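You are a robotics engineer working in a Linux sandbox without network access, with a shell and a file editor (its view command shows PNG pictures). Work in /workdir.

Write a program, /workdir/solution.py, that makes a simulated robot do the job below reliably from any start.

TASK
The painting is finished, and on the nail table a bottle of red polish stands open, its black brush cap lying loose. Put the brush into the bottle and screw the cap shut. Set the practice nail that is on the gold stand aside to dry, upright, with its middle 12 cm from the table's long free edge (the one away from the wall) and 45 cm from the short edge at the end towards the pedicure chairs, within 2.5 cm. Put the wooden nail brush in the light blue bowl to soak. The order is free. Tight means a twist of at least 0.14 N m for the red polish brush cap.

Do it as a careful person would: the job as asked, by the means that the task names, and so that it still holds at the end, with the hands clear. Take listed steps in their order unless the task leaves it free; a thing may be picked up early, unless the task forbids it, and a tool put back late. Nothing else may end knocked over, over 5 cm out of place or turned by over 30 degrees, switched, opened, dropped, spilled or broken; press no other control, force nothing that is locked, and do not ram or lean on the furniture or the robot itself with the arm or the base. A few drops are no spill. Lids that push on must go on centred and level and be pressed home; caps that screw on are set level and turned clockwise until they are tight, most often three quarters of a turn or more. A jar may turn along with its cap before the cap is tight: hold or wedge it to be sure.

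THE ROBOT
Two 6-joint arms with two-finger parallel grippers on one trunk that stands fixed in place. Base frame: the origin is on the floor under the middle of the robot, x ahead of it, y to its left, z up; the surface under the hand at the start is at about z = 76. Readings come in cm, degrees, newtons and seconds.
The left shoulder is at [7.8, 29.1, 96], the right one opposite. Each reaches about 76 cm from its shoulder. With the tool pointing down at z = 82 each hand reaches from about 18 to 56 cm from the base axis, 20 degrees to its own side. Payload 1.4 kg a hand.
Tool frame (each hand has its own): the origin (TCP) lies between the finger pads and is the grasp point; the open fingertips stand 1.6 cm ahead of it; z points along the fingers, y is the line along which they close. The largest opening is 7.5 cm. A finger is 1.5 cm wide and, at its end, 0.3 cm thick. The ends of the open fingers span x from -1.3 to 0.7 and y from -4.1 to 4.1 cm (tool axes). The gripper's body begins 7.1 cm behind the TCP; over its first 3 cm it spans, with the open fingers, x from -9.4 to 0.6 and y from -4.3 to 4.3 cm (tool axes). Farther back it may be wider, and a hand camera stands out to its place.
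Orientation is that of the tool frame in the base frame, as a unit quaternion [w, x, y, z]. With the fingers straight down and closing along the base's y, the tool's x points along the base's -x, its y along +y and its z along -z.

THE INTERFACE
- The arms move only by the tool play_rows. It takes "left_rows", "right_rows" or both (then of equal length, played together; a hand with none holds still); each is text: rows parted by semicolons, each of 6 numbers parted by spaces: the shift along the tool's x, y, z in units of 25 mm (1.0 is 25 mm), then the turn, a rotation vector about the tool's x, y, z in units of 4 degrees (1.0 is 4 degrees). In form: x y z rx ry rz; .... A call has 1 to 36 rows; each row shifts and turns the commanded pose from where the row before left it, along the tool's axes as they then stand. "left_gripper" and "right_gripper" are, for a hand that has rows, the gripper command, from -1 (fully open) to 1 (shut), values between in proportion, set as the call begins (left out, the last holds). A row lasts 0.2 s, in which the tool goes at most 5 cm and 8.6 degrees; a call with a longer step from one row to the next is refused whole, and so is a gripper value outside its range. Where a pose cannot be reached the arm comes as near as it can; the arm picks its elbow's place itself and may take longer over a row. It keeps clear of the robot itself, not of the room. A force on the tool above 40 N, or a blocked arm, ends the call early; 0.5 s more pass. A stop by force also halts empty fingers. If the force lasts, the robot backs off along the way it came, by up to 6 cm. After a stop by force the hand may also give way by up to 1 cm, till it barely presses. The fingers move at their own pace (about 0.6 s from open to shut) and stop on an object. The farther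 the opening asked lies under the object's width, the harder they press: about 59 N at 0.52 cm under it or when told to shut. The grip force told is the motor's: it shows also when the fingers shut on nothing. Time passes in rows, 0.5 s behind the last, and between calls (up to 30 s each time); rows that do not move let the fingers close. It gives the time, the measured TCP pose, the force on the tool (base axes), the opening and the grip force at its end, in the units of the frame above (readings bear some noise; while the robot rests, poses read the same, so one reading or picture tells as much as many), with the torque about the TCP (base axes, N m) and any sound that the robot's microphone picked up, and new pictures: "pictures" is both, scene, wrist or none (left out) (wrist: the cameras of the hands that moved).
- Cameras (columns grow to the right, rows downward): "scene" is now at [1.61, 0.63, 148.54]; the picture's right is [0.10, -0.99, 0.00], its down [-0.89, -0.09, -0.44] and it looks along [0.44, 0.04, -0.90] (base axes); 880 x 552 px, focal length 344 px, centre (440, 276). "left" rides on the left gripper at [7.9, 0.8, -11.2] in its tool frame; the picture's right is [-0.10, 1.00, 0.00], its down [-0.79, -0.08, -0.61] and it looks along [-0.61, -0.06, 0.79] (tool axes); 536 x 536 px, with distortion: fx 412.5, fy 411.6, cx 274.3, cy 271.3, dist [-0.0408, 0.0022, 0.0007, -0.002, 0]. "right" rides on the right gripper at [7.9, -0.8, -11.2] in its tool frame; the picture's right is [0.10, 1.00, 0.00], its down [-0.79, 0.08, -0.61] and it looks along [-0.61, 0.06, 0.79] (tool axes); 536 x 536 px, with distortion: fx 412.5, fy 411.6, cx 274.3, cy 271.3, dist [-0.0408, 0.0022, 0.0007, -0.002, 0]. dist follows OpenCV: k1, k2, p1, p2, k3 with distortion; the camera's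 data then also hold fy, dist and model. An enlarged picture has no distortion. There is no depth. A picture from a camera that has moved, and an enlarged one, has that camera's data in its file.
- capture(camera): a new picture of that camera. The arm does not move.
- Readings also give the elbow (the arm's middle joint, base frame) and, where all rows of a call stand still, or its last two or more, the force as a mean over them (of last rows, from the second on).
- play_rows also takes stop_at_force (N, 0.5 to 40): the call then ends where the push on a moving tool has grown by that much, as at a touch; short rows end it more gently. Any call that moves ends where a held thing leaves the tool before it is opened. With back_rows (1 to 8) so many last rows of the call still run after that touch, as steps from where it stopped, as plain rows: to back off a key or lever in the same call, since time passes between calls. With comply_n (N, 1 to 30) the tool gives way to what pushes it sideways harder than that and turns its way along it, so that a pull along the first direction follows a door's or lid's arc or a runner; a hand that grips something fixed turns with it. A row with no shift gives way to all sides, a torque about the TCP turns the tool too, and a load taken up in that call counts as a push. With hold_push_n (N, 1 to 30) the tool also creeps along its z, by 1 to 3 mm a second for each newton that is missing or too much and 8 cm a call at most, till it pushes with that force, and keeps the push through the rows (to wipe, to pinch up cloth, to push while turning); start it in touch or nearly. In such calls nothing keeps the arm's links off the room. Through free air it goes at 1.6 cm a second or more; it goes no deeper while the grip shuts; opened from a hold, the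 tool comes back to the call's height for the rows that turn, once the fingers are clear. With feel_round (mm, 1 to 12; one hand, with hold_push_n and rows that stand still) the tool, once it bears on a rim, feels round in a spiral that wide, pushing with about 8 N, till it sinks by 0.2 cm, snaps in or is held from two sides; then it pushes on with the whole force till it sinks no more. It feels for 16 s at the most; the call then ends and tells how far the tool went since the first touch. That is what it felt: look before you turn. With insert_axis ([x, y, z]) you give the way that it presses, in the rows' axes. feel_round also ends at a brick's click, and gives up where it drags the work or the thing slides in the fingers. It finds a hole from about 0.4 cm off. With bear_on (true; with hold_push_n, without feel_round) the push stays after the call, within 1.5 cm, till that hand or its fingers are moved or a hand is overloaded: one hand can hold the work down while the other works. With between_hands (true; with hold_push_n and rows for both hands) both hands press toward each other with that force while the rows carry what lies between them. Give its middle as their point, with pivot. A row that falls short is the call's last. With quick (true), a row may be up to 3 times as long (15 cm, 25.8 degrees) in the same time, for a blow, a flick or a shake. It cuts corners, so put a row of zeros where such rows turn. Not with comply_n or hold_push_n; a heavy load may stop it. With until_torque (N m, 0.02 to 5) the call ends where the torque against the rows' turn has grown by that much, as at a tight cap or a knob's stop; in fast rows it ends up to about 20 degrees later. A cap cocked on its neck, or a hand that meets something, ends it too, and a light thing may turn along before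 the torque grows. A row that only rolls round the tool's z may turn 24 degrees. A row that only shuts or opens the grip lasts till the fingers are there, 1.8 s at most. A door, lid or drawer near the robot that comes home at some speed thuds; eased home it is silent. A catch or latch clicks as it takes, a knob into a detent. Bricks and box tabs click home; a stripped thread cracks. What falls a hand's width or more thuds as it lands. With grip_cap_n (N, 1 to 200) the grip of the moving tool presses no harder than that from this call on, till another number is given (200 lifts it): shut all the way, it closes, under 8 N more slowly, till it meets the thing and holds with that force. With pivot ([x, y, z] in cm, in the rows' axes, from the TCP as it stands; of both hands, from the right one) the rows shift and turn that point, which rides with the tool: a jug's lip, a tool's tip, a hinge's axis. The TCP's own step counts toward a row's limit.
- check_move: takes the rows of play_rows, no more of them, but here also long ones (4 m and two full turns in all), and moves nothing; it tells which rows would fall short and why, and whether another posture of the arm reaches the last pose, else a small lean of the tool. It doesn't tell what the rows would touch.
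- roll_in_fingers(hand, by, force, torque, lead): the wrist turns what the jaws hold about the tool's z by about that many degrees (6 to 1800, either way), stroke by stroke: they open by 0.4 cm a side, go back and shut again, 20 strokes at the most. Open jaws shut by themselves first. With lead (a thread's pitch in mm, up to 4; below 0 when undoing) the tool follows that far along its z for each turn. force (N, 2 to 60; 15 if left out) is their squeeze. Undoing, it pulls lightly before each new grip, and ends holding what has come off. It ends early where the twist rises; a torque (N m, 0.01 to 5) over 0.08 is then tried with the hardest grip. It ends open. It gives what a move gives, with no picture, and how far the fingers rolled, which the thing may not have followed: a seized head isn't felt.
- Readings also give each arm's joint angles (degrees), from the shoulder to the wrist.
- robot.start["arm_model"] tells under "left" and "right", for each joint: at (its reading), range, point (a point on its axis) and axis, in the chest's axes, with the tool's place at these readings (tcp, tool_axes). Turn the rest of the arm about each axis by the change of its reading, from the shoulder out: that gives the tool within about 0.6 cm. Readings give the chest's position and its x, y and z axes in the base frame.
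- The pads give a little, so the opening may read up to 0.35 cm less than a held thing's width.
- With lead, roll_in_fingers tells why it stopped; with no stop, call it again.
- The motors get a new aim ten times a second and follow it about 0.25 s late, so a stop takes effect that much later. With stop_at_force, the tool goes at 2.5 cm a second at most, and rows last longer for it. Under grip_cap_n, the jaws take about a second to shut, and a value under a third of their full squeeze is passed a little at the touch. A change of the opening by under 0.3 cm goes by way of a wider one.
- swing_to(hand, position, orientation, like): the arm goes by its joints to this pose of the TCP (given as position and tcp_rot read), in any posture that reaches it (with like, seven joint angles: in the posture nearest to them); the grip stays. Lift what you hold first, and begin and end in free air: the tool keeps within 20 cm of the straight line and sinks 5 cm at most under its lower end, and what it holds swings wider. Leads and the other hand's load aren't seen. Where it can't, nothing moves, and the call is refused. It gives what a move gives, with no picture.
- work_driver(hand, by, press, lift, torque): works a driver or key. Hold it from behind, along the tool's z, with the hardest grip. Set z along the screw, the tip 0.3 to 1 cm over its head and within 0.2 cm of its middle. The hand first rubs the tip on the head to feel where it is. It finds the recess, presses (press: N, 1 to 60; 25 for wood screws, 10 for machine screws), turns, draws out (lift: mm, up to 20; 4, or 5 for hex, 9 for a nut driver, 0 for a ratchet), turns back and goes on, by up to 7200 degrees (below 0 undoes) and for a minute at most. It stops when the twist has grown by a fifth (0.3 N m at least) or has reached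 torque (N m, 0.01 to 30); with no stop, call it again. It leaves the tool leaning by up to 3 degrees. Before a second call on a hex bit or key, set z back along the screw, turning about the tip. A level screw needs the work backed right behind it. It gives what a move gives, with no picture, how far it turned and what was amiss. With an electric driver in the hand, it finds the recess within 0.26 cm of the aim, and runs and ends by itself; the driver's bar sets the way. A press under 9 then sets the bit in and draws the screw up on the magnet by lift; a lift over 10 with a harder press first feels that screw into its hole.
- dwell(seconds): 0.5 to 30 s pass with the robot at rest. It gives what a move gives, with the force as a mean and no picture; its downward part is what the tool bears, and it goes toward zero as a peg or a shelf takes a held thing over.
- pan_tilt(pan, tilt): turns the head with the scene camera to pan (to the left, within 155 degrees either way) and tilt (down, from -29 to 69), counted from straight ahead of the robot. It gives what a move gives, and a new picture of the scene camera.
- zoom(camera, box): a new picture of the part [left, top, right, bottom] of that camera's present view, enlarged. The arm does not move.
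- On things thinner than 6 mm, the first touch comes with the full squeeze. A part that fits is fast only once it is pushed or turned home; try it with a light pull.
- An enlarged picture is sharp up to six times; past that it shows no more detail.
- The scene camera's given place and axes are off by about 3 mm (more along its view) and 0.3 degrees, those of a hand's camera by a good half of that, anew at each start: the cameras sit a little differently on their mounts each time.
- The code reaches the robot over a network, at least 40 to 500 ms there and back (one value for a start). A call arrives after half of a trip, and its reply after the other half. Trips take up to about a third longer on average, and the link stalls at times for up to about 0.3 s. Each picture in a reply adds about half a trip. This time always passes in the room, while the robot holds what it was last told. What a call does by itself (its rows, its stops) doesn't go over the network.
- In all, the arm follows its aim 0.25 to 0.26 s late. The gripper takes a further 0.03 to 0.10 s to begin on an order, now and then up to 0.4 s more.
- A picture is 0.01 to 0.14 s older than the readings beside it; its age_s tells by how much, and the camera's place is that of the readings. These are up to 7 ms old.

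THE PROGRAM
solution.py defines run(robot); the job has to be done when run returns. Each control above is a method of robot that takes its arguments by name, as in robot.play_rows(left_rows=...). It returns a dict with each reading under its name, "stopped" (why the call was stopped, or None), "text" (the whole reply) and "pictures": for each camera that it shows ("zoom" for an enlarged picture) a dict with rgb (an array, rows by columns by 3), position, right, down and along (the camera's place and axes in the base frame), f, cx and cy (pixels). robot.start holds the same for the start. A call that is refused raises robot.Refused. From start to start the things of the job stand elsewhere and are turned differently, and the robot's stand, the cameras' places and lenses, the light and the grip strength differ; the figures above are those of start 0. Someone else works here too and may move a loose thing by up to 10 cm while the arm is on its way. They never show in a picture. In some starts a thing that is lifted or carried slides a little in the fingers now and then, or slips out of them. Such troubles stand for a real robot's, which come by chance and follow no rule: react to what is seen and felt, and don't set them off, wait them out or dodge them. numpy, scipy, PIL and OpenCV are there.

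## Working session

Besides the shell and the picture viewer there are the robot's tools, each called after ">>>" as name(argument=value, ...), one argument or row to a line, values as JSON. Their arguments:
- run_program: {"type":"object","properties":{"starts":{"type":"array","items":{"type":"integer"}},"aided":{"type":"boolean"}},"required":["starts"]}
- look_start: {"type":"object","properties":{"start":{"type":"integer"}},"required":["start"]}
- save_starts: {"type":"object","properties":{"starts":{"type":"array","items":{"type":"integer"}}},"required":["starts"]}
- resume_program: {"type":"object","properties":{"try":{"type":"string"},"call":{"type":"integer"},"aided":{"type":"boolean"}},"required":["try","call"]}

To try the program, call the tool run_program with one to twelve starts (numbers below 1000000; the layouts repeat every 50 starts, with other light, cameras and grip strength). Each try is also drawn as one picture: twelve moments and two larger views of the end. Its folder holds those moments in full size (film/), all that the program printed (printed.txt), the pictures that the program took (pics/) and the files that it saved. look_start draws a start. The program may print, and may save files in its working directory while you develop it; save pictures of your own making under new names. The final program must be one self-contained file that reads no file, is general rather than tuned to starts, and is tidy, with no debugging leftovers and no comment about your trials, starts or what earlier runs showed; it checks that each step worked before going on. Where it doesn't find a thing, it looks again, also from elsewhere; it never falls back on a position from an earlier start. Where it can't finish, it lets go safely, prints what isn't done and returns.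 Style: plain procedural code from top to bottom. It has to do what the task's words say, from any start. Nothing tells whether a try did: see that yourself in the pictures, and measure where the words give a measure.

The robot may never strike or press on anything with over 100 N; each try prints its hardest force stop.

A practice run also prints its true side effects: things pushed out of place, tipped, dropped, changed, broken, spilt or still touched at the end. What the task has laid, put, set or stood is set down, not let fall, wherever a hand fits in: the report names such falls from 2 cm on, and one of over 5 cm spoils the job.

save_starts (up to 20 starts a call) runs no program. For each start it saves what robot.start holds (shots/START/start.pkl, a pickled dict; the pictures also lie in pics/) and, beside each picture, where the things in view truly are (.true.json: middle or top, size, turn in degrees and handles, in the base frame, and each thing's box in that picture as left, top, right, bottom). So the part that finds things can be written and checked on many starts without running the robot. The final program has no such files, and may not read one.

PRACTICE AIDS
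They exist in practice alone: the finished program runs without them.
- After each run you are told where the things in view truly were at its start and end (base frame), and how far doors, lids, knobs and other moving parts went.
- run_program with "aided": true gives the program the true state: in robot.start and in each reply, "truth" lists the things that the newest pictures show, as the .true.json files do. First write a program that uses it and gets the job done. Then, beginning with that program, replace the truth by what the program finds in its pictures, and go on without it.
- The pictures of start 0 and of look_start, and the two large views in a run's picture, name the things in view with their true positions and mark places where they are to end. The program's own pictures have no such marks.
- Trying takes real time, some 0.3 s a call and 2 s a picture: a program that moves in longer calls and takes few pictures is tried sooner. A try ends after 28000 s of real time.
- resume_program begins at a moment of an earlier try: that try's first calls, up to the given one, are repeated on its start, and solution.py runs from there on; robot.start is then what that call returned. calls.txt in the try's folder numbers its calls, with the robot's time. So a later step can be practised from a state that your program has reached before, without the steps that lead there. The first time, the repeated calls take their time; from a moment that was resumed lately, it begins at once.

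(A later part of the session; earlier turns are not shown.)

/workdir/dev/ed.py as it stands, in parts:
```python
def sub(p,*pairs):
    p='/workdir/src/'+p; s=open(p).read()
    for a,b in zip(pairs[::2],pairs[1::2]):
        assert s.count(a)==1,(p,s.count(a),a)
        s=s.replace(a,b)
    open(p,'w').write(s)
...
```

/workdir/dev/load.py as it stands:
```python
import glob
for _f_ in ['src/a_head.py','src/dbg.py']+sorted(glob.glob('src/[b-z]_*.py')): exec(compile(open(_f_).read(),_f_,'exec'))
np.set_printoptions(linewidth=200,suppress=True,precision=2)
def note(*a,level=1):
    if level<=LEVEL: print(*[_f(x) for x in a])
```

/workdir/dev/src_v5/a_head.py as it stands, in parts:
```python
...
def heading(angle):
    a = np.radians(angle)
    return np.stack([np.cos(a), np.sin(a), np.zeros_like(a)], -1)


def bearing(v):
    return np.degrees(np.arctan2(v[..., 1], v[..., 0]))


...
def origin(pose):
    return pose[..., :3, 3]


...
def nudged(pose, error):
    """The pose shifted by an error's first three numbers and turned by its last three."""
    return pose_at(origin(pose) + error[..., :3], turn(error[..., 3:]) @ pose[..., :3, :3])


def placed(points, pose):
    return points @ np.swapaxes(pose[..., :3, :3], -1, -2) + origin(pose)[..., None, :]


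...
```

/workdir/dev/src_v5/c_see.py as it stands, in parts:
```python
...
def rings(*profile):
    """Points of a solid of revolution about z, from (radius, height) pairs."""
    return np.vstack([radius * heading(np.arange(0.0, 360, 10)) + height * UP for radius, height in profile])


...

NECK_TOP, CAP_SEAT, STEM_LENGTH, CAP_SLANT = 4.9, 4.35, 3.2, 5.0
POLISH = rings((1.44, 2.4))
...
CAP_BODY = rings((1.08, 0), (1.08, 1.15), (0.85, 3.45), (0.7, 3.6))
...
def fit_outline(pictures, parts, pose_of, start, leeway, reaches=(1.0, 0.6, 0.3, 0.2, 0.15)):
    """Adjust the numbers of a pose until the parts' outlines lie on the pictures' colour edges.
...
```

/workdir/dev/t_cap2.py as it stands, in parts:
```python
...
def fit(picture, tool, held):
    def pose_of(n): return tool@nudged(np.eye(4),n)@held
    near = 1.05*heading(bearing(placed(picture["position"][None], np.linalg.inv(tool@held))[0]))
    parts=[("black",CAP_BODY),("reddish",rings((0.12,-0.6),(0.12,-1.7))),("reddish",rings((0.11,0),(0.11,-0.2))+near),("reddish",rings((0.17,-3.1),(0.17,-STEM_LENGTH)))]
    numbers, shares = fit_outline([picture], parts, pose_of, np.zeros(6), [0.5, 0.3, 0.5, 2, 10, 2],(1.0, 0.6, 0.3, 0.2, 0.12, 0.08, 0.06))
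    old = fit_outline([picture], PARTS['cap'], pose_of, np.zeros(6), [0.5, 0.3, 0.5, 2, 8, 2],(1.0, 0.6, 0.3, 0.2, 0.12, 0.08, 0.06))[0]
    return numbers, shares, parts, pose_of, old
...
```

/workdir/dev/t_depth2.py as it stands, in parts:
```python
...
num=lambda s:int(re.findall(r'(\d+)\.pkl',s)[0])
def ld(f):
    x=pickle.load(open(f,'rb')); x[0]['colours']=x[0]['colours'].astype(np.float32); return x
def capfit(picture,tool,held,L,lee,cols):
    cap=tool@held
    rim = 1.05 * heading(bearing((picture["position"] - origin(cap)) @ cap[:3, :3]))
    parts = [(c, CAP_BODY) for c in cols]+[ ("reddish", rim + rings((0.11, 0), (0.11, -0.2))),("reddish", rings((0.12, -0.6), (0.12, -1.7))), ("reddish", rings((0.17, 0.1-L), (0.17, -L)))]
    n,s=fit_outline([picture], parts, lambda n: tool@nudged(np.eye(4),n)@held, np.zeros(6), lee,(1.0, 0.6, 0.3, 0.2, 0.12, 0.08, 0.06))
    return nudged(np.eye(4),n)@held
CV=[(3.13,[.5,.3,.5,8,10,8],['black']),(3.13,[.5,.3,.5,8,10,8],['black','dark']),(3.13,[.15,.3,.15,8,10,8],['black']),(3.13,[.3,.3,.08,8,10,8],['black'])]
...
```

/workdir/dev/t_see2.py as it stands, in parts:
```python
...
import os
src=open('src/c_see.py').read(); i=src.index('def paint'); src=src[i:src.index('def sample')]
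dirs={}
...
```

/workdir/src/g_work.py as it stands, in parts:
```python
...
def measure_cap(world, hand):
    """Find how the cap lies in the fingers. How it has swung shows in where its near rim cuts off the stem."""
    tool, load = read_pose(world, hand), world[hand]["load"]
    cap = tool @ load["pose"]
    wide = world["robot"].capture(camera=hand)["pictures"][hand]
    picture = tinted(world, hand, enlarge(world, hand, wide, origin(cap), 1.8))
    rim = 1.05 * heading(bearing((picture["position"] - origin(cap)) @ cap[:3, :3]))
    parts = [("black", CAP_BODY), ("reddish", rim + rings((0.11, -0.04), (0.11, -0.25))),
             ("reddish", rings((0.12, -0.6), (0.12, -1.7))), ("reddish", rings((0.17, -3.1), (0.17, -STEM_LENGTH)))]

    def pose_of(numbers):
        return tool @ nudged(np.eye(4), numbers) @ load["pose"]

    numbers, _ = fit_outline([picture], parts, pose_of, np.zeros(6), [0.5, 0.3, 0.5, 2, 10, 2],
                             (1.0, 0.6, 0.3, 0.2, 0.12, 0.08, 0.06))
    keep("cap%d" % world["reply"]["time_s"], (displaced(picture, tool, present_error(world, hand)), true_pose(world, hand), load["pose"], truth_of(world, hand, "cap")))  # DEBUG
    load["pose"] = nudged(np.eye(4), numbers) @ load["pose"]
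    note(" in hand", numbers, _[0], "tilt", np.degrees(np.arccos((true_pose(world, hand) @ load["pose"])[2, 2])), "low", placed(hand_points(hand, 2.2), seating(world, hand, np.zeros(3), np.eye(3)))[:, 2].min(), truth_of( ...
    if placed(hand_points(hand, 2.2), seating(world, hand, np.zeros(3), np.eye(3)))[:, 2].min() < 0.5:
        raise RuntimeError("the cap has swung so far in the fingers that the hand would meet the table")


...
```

```bash
cd /workdir; python3 - <<'EOF'
exec(open('/workdir/dev/ed.py').read())
sub('c_see.py','4.9, 4.35, 3.2, 5.0','4.9, 4.35, 3.13, 5.0')
sub('g_work.py','rim + rings((0.11, -0.04), (0.11, -0.25))','rim + rings((0.11, 0), (0.11, -0.2))','rings((0.17, -3.1), (0.17','rings((0.17, -3.0), (0.17','[0.5, 0.3, 0.5, 2, 10, 2]','[0.5, 0.3, 0.5, 8, 10, 8]')
EOF
cat > dev/t_cap3.py <<'EOF'
exec(open('dev/t_depth2.py').read().split("def one")[0])
def lean(h): z=h[:3,2]; return np.degrees(np.arctan2(z[2],-z[0]))+28
def one(d):
    out=[]
    caps=sorted(glob.glob(d+'/cap*.pkl'),key=num)
    for a,b in zip(caps,caps[1:]):
        if num(b)-num(a)>30: continue
        try:
            A,B=ld(a),ld(b)
            h1=capfit(*A[:3],*CV[0]); h2=capfit(*B[:2],h1,*CV[0])
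        except Exception as e: continue
        out.append((a[5:],lean(h1),lean(h2),np.degrees(h1[1,2]),np.degrees(h2[1,2]),*(origin(h2)-origin(A[2]))))
    return out
if __name__=='__main__':
    D=[d for r in sys.argv[1:] for d in sorted(glob.glob('runs/%s_*'%r))]
    with Pool(8) as p: R=sum(p.map(one,D),[])
    X=np.array([r[1:] for r in R]); print(len(R),np.median(X,0),X.std(0))
    for r,x in zip(R,X):
        if abs(x[:4]).max()>3.5: print(r[0],x)
EOF
python3 dev/t_cap3.py 052 053 055 056 060
```

```text
65 [-0.31 -0.2   0.07  0.06  0.04 -0.01 -0.11] [1.12 2.63 1.58 1.42 0.19 0.16 0.21]
052_start1038/cap139.pkl [ 0.88  5.14  1.03  0.88  0.56 -0.15 -0.77]
052_start1039/cap123.pkl [-1.48  6.23 -2.24 -0.28 -0.03 -0.16 -0.57]
053_start1048/cap136.pkl [-0.37 -0.64 -5.31 -4.79 -0.08  0.38 -0.32]
053_start1049/cap156.pkl [-0.35 -0.51  3.78  3.22 -0.04 -0.53 -0.21]
053_start1049/cap422.pkl [-0.25  9.64 -0.5  -0.1   0.37 -0.48 -0.5 ]
056_start2012/cap162.pkl [-0.99  3.52 -0.01  0.26  0.06 -0.14 -0.13]
056_start2016/cap122.pkl [-0.06 -0.28 -3.53 -3.54  0.04  0.22 -0.23]
056_start2023/cap125.pkl [-0.31  3.57 -0.9  -0.25  0.04 -0.03  0.01]
060_start2024/cap157.pkl [-0.38  7.54  1.74  1.08  0.04  0.03 -0.8 ]
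060_start2025/cap122.pkl [ 7.81 13.25 -0.67  0.29  0.07  0.05 -0.13]
```

```bash
cd /workdir; sed -i 's/rings((0.17,-3.1)/rings((0.17,-3.0)/; s/\[0.5, 0.3, 0.5, 2, 10, 2\]/[0.5,0.3,0.5,8,10,8]/' dev/t_cap2.py; f() { ls runs/$1/cap*.pkl | sort -V | sed -n $2p; }; python3 dev/t_cap2.py $(f 052_start1038 2) $(f 052_start1039 2) $(f 053_start1049 4) $(f 060_start2024 2) $(f 066_start2012 2) $(f 066_start2014 2)
```

```text
052_start1038/cap147.pkl [ 0.37 -0.03 -0.38  0.11  6.43 -0.08] [0.33 0.83 0.75 0.36] tilt 6.3 old 1.0 lean -22.8 old -30.1 true None dtip -1.02 drim -0.62
052_start1039/cap133.pkl [ 0.   -0.14 -0.15  0.6   0.72 -0.28] [0.53 0.81 0.73 0.62] tilt 0.8 old 1.2 lean -29.3 old -30.9 true None dtip -0.14 drim -0.05
053_start1049/cap435.pkl [ 0.08 -0.16 -0.15  0.04 -0.31  1.11] [0.53 0.83 0.73 0.7 ] tilt 1.1 old 0.4 lean -28.7 old -28.5 true None dtip -0.08 drim -0.10
060_start2024/cap167.pkl [ 0.08  0.11 -0.38  0.21  8.84  0.64] [0.19 0.45 0.53 0.39] tilt 9.3 old 1.5 lean -19.1 old -29.6 true None dtip -1.17 drim -0.58
066_start2012/cap179.pkl [-0.01 -0.09  0.08  0.34 -1.32  0.33] [0.58 0.81 0.73 0.23] tilt 1.2 old 0.8 lean -29.4 old -28.8 true 1 dtip 0.06 drim 0.03
066_start2014/cap150.pkl [-0.03  0.18 -0.08  1.74 -0.85 -3.8 ] [0.53 0.83 0.73 0.69] tilt 4.4 old 0.4 lean -31.6 old -30.7 true 5 dtip 0.01 drim -0.04
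```

View /workdir/pics/a.png

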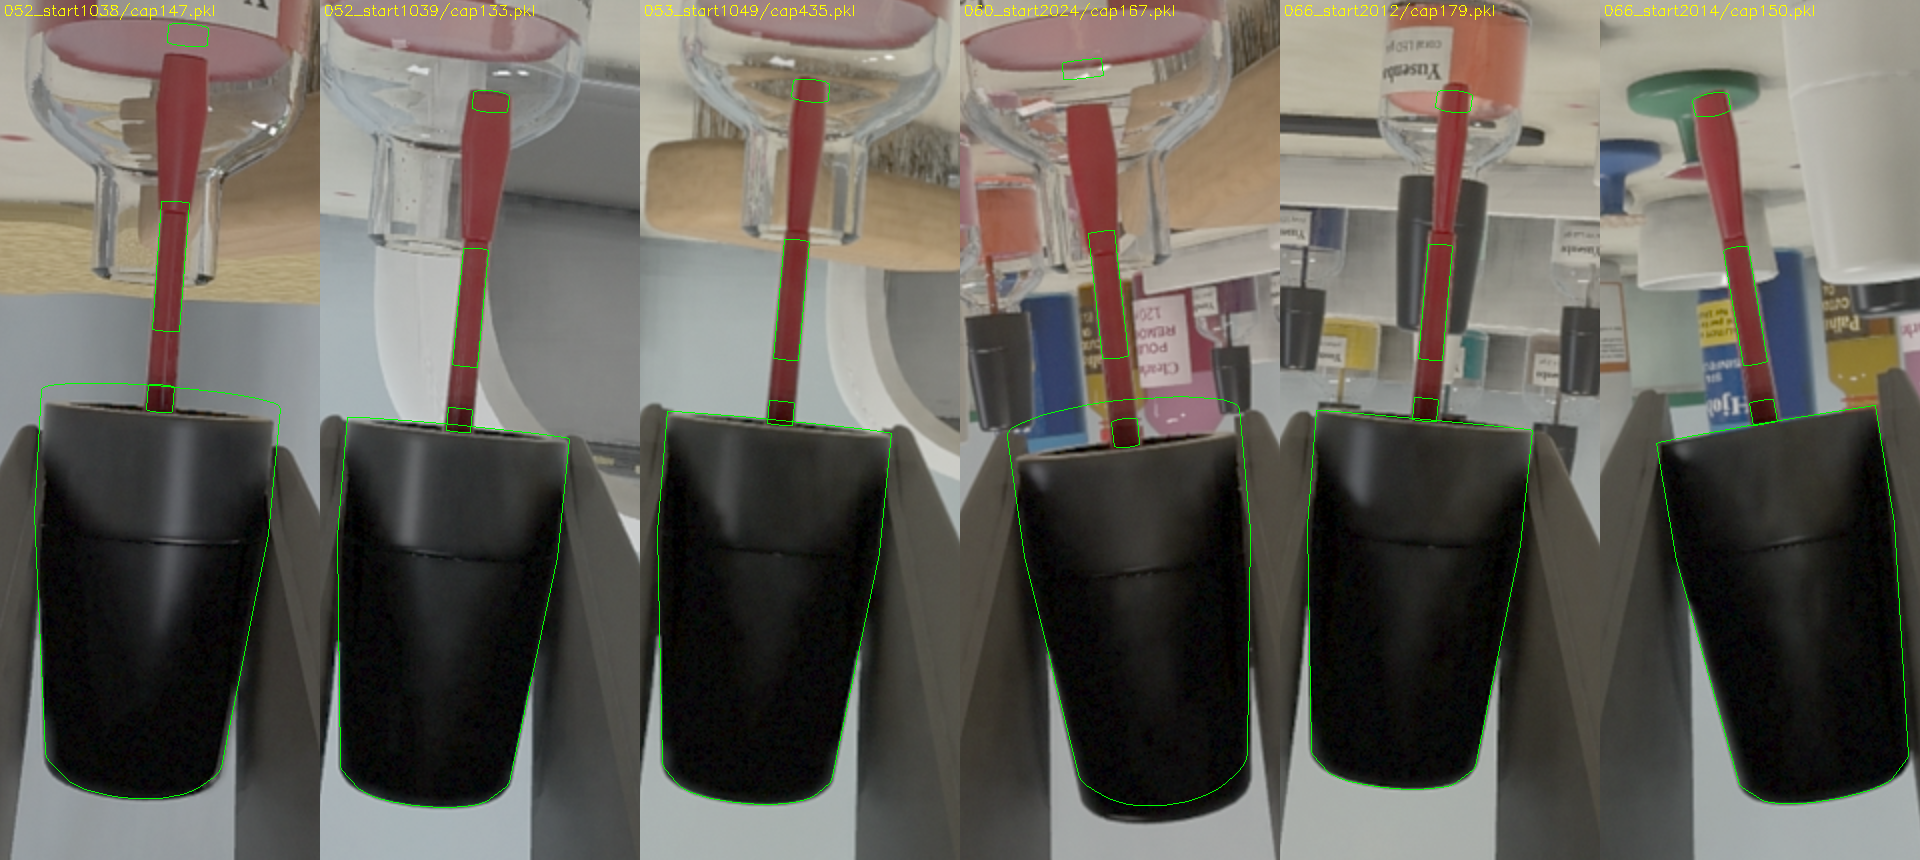

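```bash
cd /workdir; cat > dev/t_cap4.py <<'EOF'
exec(open('dev/t_depth2.py').read().split("def capfit")[0])
def capfit(picture,tool,held,col,tipv,multi):
    red, blue, light = np.moveaxis(picture["colours"], 2, 0)
    picture['deep']=(red-0.55).astype(np.float32)
    picture['deep2']=np.minimum(red-0.55,2*(blue-0.04*red)).astype(np.float32)
    cap=tool@held
    rim = 1.05 * heading(bearing((picture["position"] - origin(cap)) @ cap[:3, :3]))
    tip={'stub':rings((0.17, -3.0), (0.17, -3.13)),'mid':rings((0.17, -2.5), (0.17, -3.13)),'long':rings((0.12, -1.8), (0.17, -3.13))}[tipv]
    parts = [("black", CAP_BODY), ("reddish", rim + rings((0.11, 0), (0.11, -0.2))),(col, rings((0.12, -0.6), (0.12, -1.7))), (col, tip)]
    R=(1.0, 0.6, 0.3, 0.2, 0.12, 0.08, 0.06)
    fits=[fit_outline([picture], parts, lambda n: tool@nudged(np.eye(4),n)@held, np.zeros(6), [.5,.3,.5,8,10,8],R[k:]) for k in multi]
    n,s=max(fits,key=lambda f:f[1][0]@[2,1,1,1])
    return nudged(np.eye(4),n)@held
def lean(h): z=h[:3,2]; return np.degrees(np.arctan2(z[2],-z[0]))+28
V=[('reddish','stub',(0,2)),('deep','stub',(0,)),('deep','stub',(0,2)),('deep2','stub',(0,2)),('deep2','mid',(0,2)),('deep2','mid',(0,)),('deep2','long',(0,))]
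def one(d):
    out=[]
    caps=sorted(glob.glob(d+'/cap*.pkl'),key=num)
    for a,b in zip(caps,caps[1:]):
        if num(b)-num(a)>30: continue
        A,B=ld(a),ld(b); row=[]
        for v in V:
            h1=capfit(*A[:3],*v); h2=capfit(*B[:2],h1,*v)
            tip=lambda h: (placed(np.array([[0,0,-3.13]]),h)[0]-placed(np.array([[0,0,-3.13]]),A[2])[0])@[-0.47,0,0.88]
            row.append((lean(h1),lean(h2),tip(h1),tip(h2)))
        out.append((a[5:],row))
    return out
if __name__=='__main__':
    D=[d for r in sys.argv[1:] for d in sorted(glob.glob('runs/%s_*'%r))]
    with Pool(8) as p: R=sum(p.map(one,D),[])
    X=np.array([r[1] for r in R])
    for k,v in enumerate(V):
        x=X[:,k]; print(v,len(R),np.median(x,0),1.48*np.median(abs(x-np.median(x,0)),0),x.std(0))
        print('   ',*['%s %s'%(r[0][:13],y) for r,y in zip(R,x) if abs(y[:2]).max()>3.5 or abs(y[2:]).max()>0.4])
EOF
time python3 dev/t_cap4.py 052 053 055 056 060 066
```

```text
('reddish', 'stub', (0, 2)) 75 [-0.35 -0.35 -0.02 -0.08] [0.52 0.68 0.16 0.24] [1.13 2.15 0.17 0.27]
    052_start1037 [-0.17  2.85 -0.18 -0.54] 052_start1038 [ 0.88 -0.06 -0.47 -0.42] 052_start1094 [-0.63 -1.2   0.17  0.43] 053_start1081 [-0.24  1.02 -0.24 -0.45] 055_start2010 [ 0.01  5.88 -0.   -0.75] 056_start2023 [-0.31  3.57  0.05 -0.2 ] 060_start2024 [-0.36  6.63 -0.17 -1.15] 060_start2025 [ 7.68 13.22 -0.67 -0.86] 060_start2034 [ 0.62 -0.43 -0.39 -0.42] 066_start2014 [-2.86 -3.69  0.14  0.23] 066_start2023 [-2.85 -3.82  0.22  0.24]
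('deep', 'stub', (0,)) 75 [-0.48 -0.59  0.03 -0.01] [0.47 0.66 0.17 0.2 ] [1.19 2.02 0.17 0.23]
    052_start1037 [-0.35  2.01 -0.14 -0.42] 052_start1038 [ 0.57  0.17 -0.43 -0.46] 052_start1094 [-0.68 -1.34  0.22  0.48] 055_start2000 [ 0.64  0.7  -0.32 -0.53] 055_start2010 [-0.05  5.13  0.08 -0.59] 056_start2015 [-0.53  7.19  0.24 -0.7 ] 060_start2025 [ 8.16 11.8  -0.58 -0.59] 066_start2014 [-3.24 -3.89  0.2   0.27] 066_start2023 [-3.05 -4.16  0.27  0.29]
('deep', 'stub', (0, 2)) 75 [-0.48 -0.59  0.03 -0.01] [0.49 0.66 0.17 0.2 ] [1.19 2.01 0.17 0.23]
    052_start1037 [-0.35  2.01 -0.14 -0.42] 052_start1038 [ 0.57  0.17 -0.43 -0.46] 052_start1094 [-0.68 -1.34  0.22  0.48] 055_start2000 [ 0.64  0.7  -0.32 -0.53] 055_start2010 [-0.05  4.91  0.08 -0.6 ] 056_start2015 [-0.53  7.19  0.24 -0.7 ] 060_start2025 [ 8.16 11.8  -0.58 -0.59] 066_start2014 [-3.24 -3.89  0.2   0.27] 066_start2023 [-3.05 -4.16  0.27  0.29]
('deep2', 'stub', (0, 2)) 75 [-0.55 -0.83  0.04  0.03] [0.52 0.81 0.17 0.21] [1.19 2.27 0.17 0.27]
    052_start1037 [-0.41  2.   -0.12 -0.42] 052_start1038 [ 0.53  0.17 -0.43 -0.46] 052_start1094 [-0.69 -1.38  0.23  0.49] 055_start2000 [ 0.55  0.59 -0.31 -0.52] 055_start2010 [-0.07  5.02  0.08 -0.59] 056_start2012 [-1.06 -1.44  0.27  0.41] 056_start2015 [-0.61  7.38  0.26 -0.71] 056_start2022 [-1.19 -1.54  0.32  0.41] 060_start2025 [ 8.03 11.78 -0.58 -0.58] 060_start2027 [-1.31 -1.6   0.25  0.44] 066_start2012 [-0.42 -3.05  0.26  0.7 ] 066_start2014 [-3.27 -4.35  0.21  0.33] 066_start2023 [-3.08 -8.51  0.28  0.79]
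('deep2', 'mid', (0, 2)) 75 [-0.55 -0.87  0.05  0.07] [0.48 0.72 0.14 0.21] [1.21 1.78 0.16 0.21]
    052_start1038 [ 0.17  0.13 -0.36 -0.45] 052_start1094 [-0.66 -1.35  0.23  0.48] 056_start2012 [-1.12 -1.38  0.26  0.4 ] 056_start2022 [-1.19 -1.6   0.31  0.41] 060_start2025 [ 8.34 11.75 -0.61 -0.58] 060_start2027 [-1.34 -1.59  0.25  0.44] 066_start2014 [-3.42 -4.45  0.22  0.34] 066_start2023 [-3.24 -4.72  0.29  0.36]
('deep2', 'mid', (0,)) 75 [-0.55 -0.87  0.05  0.1 ] [0.48 0.72 0.14 0.22] [1.21 1.85 0.16 0.21]
    052_start1038 [ 0.17  0.13 -0.36 -0.45] 052_start1041 [-0.5  -4.46 -0.02  0.35] 052_start1094 [-0.66 -1.35  0.23  0.48] 056_start2012 [-1.12 -1.38  0.26  0.4 ] 056_start2022 [-1.19 -1.6   0.31  0.41] 060_start2025 [ 8.34 11.75 -0.61 -0.58] 060_start2027 [-1.34 -1.59  0.25  0.44] 066_start2014 [-3.42 -4.45  0.22  0.34] 066_start2023 [-3.24 -4.72  0.29  0.36]
('deep2', 'long', (0,)) 75 [-0.57 -0.97  0.08  0.09] [0.48 0.52 0.13 0.18] [1.29 1.76 0.16 0.2 ]
    052_start1038 [-0.19  0.02 -0.25 -0.41] 052_start1094 [-0.66 -1.36  0.22  0.48] 056_start2012 [-1.19 -1.41  0.26  0.41] 056_start2022 [-1.21 -1.65  0.3   0.42] 060_start2025 [ 9.15 11.69 -0.72 -0.59] 060_start2027 [-1.38 -1.62  0.26  0.44] 066_start2014 [-3.33 -4.35  0.21  0.32] 066_start2023 [-3.11 -4.66  0.28  0.35]
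real	0m15.460s
user	0m29.440s
sys	0m0.813s
```

```bash
cd /workdir; wc -l src/*.py; grep -n "def " src/g_work.py; sed -n '/^def measure_cap/,/^def [a-z_]*(/p' src/g_work.py; sed -n '/^def paint/,/^def [a-z_]*(/p' src/c_see.py; cat dev/t_cap4.py
```

```text
  237 src/a_head.py
  245 src/b_hand.py
  281 src/c_see.py
  110 src/d_map.py
   37 src/dbg.py
  208 src/e_plan.py
  207 src/f_survey.py
  460 src/g_work.py
   53 src/z_run.py
 1838 total
7:def pick_up(world, hand, name, source, grasp):
29:def check_load(world, hand):
35:def tool_for(world, hand, target):
40:def release(world, hand):
47:def set_down(world, hand, target, floor=LOW, beyond=TOUCH):
60:def ease_aside(world, name, hand, source, grasp, step):
72:def carry(world, name, targets, into=None):
86:def put_away(world, hand):
105:def let_go(world):
134:def seating(world, hand, foot, axes):
139:def measure_cap(world, hand):
149:    def pose_of(numbers):
161:def sight_bottle(world, hand, foot):
173:def dab(world, hand, pose, rim, depth, slack, most):
182:    def go(offset, height):
207:def line_up(world, hand, foot, axes):
224:def lower_cap(world, hand, foot, axes):
245:def bottle_hangs_on(world, hand):
253:def put_cap_on(world, hand, seat):
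278:def tip_grip(foot, yaws, lean, height, back=0.0):
284:def holding(foot, yaws):
288:def turning(foot, yaws, back=0.0):
293:def plan_screwing(world):
315:def twist_between(world, holder):
320:def leave_cap(world, hand):
327:def stroke(world, foot, first, last):
349:def held_foot(world):
354:def part_hands(world):
366:def screw_cap(world, foot, holder, yaw, first, last):
392:def polish_shut(world):
396:def shift_bottle(world, place):
403:def shut_polish(world):
427:def need(world, *names):
433:def brush_soaks(world):
438:def soak_brush(world):
445:def nail_dries(world):
449:def dry_nail(world):
def measure_cap(world, hand):
    """Find how the cap lies in the fingers. How it has swung shows in where its near rim cuts off the stem."""
    tool, load = read_pose(world, hand), world[hand]["load"]
    cap = tool @ load["pose"]
    wide = world["robot"].capture(camera=hand)["pictures"][hand]
    picture = tinted(world, hand, enlarge(world, hand, wide, origin(cap), 1.8))
    rim = 1.05 * heading(bearing((picture["position"] - origin(cap)) @ cap[:3, :3]))
    parts = [("black", CAP_BODY), ("reddish", rim + rings((0.11, 0), (0.11, -0.2))),
             ("reddish", rings((0.12, -0.6), (0.12, -1.7))), ("reddish", rings((0.17, -3.0), (0.17, -STEM_LENGTH)))]

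    def pose_of(numbers):
        return tool @ nudged(np.eye(4), numbers) @ load["pose"]

    numbers, _ = fit_outline([picture], parts, pose_of, np.zeros(6), [0.5, 0.3, 0.5, 8, 10, 8],
                             (1.0, 0.6, 0.3, 0.2, 0.12, 0.08, 0.06))
    keep("cap%d" % world["reply"]["time_s"], (displaced(picture, tool, present_error(world, hand)), true_pose(world, hand), load["pose"], truth_of(world, hand, "cap")))  # DEBUG
    load["pose"] = nudged(np.eye(4), numbers) @ load["pose"]
    note(" in hand", numbers, _[0], "tilt", np.degrees(np.arccos((true_pose(world, hand) @ load["pose"])[2, 2])), "low", placed(hand_points(hand, 2.2), seating(world, hand, np.zeros(3), np.eye(3)))[:, 2].min(), truth_of(world, hand, "cap"))  # DEBUG
    if placed(hand_points(hand, 2.2), seating(world, hand, np.zeros(3), np.eye(3)))[:, 2].min() < 0.5:
        raise RuntimeError("the cap has swung so far in the fingers that the hand would meet the table")


def sight_bottle(world, hand, foot):
def paint(picture, colour):
    """How surely each pixel has this colour: above zero inside, below zero outside."""
    if colour not in picture:
        red, blue, light = np.moveaxis(picture["colours"], 2, 0)
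        tests = {
            "table": lambda: [0.045 - abs(red), 0.05 - abs(blue + 0.01), (light + 0.65) / 3],
            "towel": lambda: [red - 0.01, 0.14 - red, -0.04 - blue, (light + 0.65) / 3],
            "red": lambda: [red - 0.33, 2 * (blue - 0.04 * red), 2 * (0.46 * red - blue)],
            "reddish": lambda: [red - 0.3],
            "pink": lambda: [red - 0.25, 2 * (blue - 0.48 * red)],
            "coral": lambda: [red - 0.36, 2 * (0.02 * red - blue), 2 * (blue + 0.4 * red)],
            "gold": lambda: [-0.3 - blue, -2 * red - blue, 4 * (red - 0.125)],
            "wood": lambda: [2 * (red - 0.09), -0.6 * red - blue, blue + 1.9 * red, 0.36 - red],
            "blue": lambda: [2 * (-0.08 - red), red + 0.32, blue - 0.02, 0.3 - blue, (light + 0.7) / 3],
            "dark": lambda: [0.55 - np.exp(light), 0.5 - red],
            "black": lambda: [0.42 - np.exp(light), 0.3 - abs(red), blue + 0.2],
        }
        picture[colour] = np.min(tests[colour](), 0).astype(np.float32)
    return picture[colour]


def sample(image, pixels):
exec(open('dev/t_depth2.py').read().split("def capfit")[0])
def capfit(picture,tool,held,col,tipv,multi):
    red, blue, light = np.moveaxis(picture["colours"], 2, 0)
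    picture['deep']=(red-0.55).astype(np.float32)
    picture['deep2']=np.minimum(red-0.55,2*(blue-0.04*red)).astype(np.float32)
    cap=tool@held
    rim = 1.05 * heading(bearing((picture["position"] - origin(cap)) @ cap[:3, :3]))
    tip={'stub':rings((0.17, -3.0), (0.17, -3.13)),'mid':rings((0.17, -2.5), (0.17, -3.13)),'long':rings((0.12, -1.8), (0.17, -3.13))}[tipv]
    parts = [("black", CAP_BODY), ("reddish", rim + rings((0.11, 0), (0.11, -0.2))),(col, rings((0.12, -0.6), (0.12, -1.7))), (col, tip)]
    R=(1.0, 0.6, 0.3, 0.2, 0.12, 0.08, 0.06)
    fits=[fit_outline([picture], parts, lambda n: tool@nudged(np.eye(4),n)@held, np.zeros(6), [.5,.3,.5,8,10,8],R[k:]) for k in multi]
    n,s=max(fits,key=lambda f:f[1][0]@[2,1,1,1])
    return nudged(np.eye(4),n)@held
def lean(h): z=h[:3,2]; return np.degrees(np.arctan2(z[2],-z[0]))+28
V=[('reddish','stub',(0,2)),('deep','stub',(0,)),('deep','stub',(0,2)),('deep2','stub',(0,2)),('deep2','mid',(0,2)),('deep2','mid',(0,)),('deep2','long',(0,))]
def one(d):
    out=[]
    caps=sorted(glob.glob(d+'/cap*.pkl'),key=num)
    for a,b in zip(caps,caps[1:]):
        if num(b)-num(a)>30: continue
        A,B=ld(a),ld(b); row=[]
        for v in V:
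            h1=capfit(*A[:3],*v); h2=capfit(*B[:2],h1,*v)
            tip=lambda h: (placed(np.array([[0,0,-3.13]]),h)[0]-placed(np.array([[0,0,-3.13]]),A[2])[0])@[-0.47,0,0.88]
            row.append((lean(h1),lean(h2),tip(h1),tip(h2)))
        out.append((a[5:],row))
    return out
if __name__=='__main__':
    D=[d for r in sys.argv[1:] for d in sorted(glob.glob('runs/%s_*'%r))]
    with Pool(8) as p: R=sum(p.map(one,D),[])
    X=np.array([r[1] for r in R])
    for k,v in enumerate(V):
        x=X[:,k]; print(v,len(R),np.median(x,0),1.48*np.median(abs(x-np.median(x,0)),0),x.std(0))
        print('   ',*['%s %s'%(r[0][:13],y) for r,y in zip(R,x) if abs(y[:2]).max()>3.5 or abs(y[2:]).max()>0.4])
```

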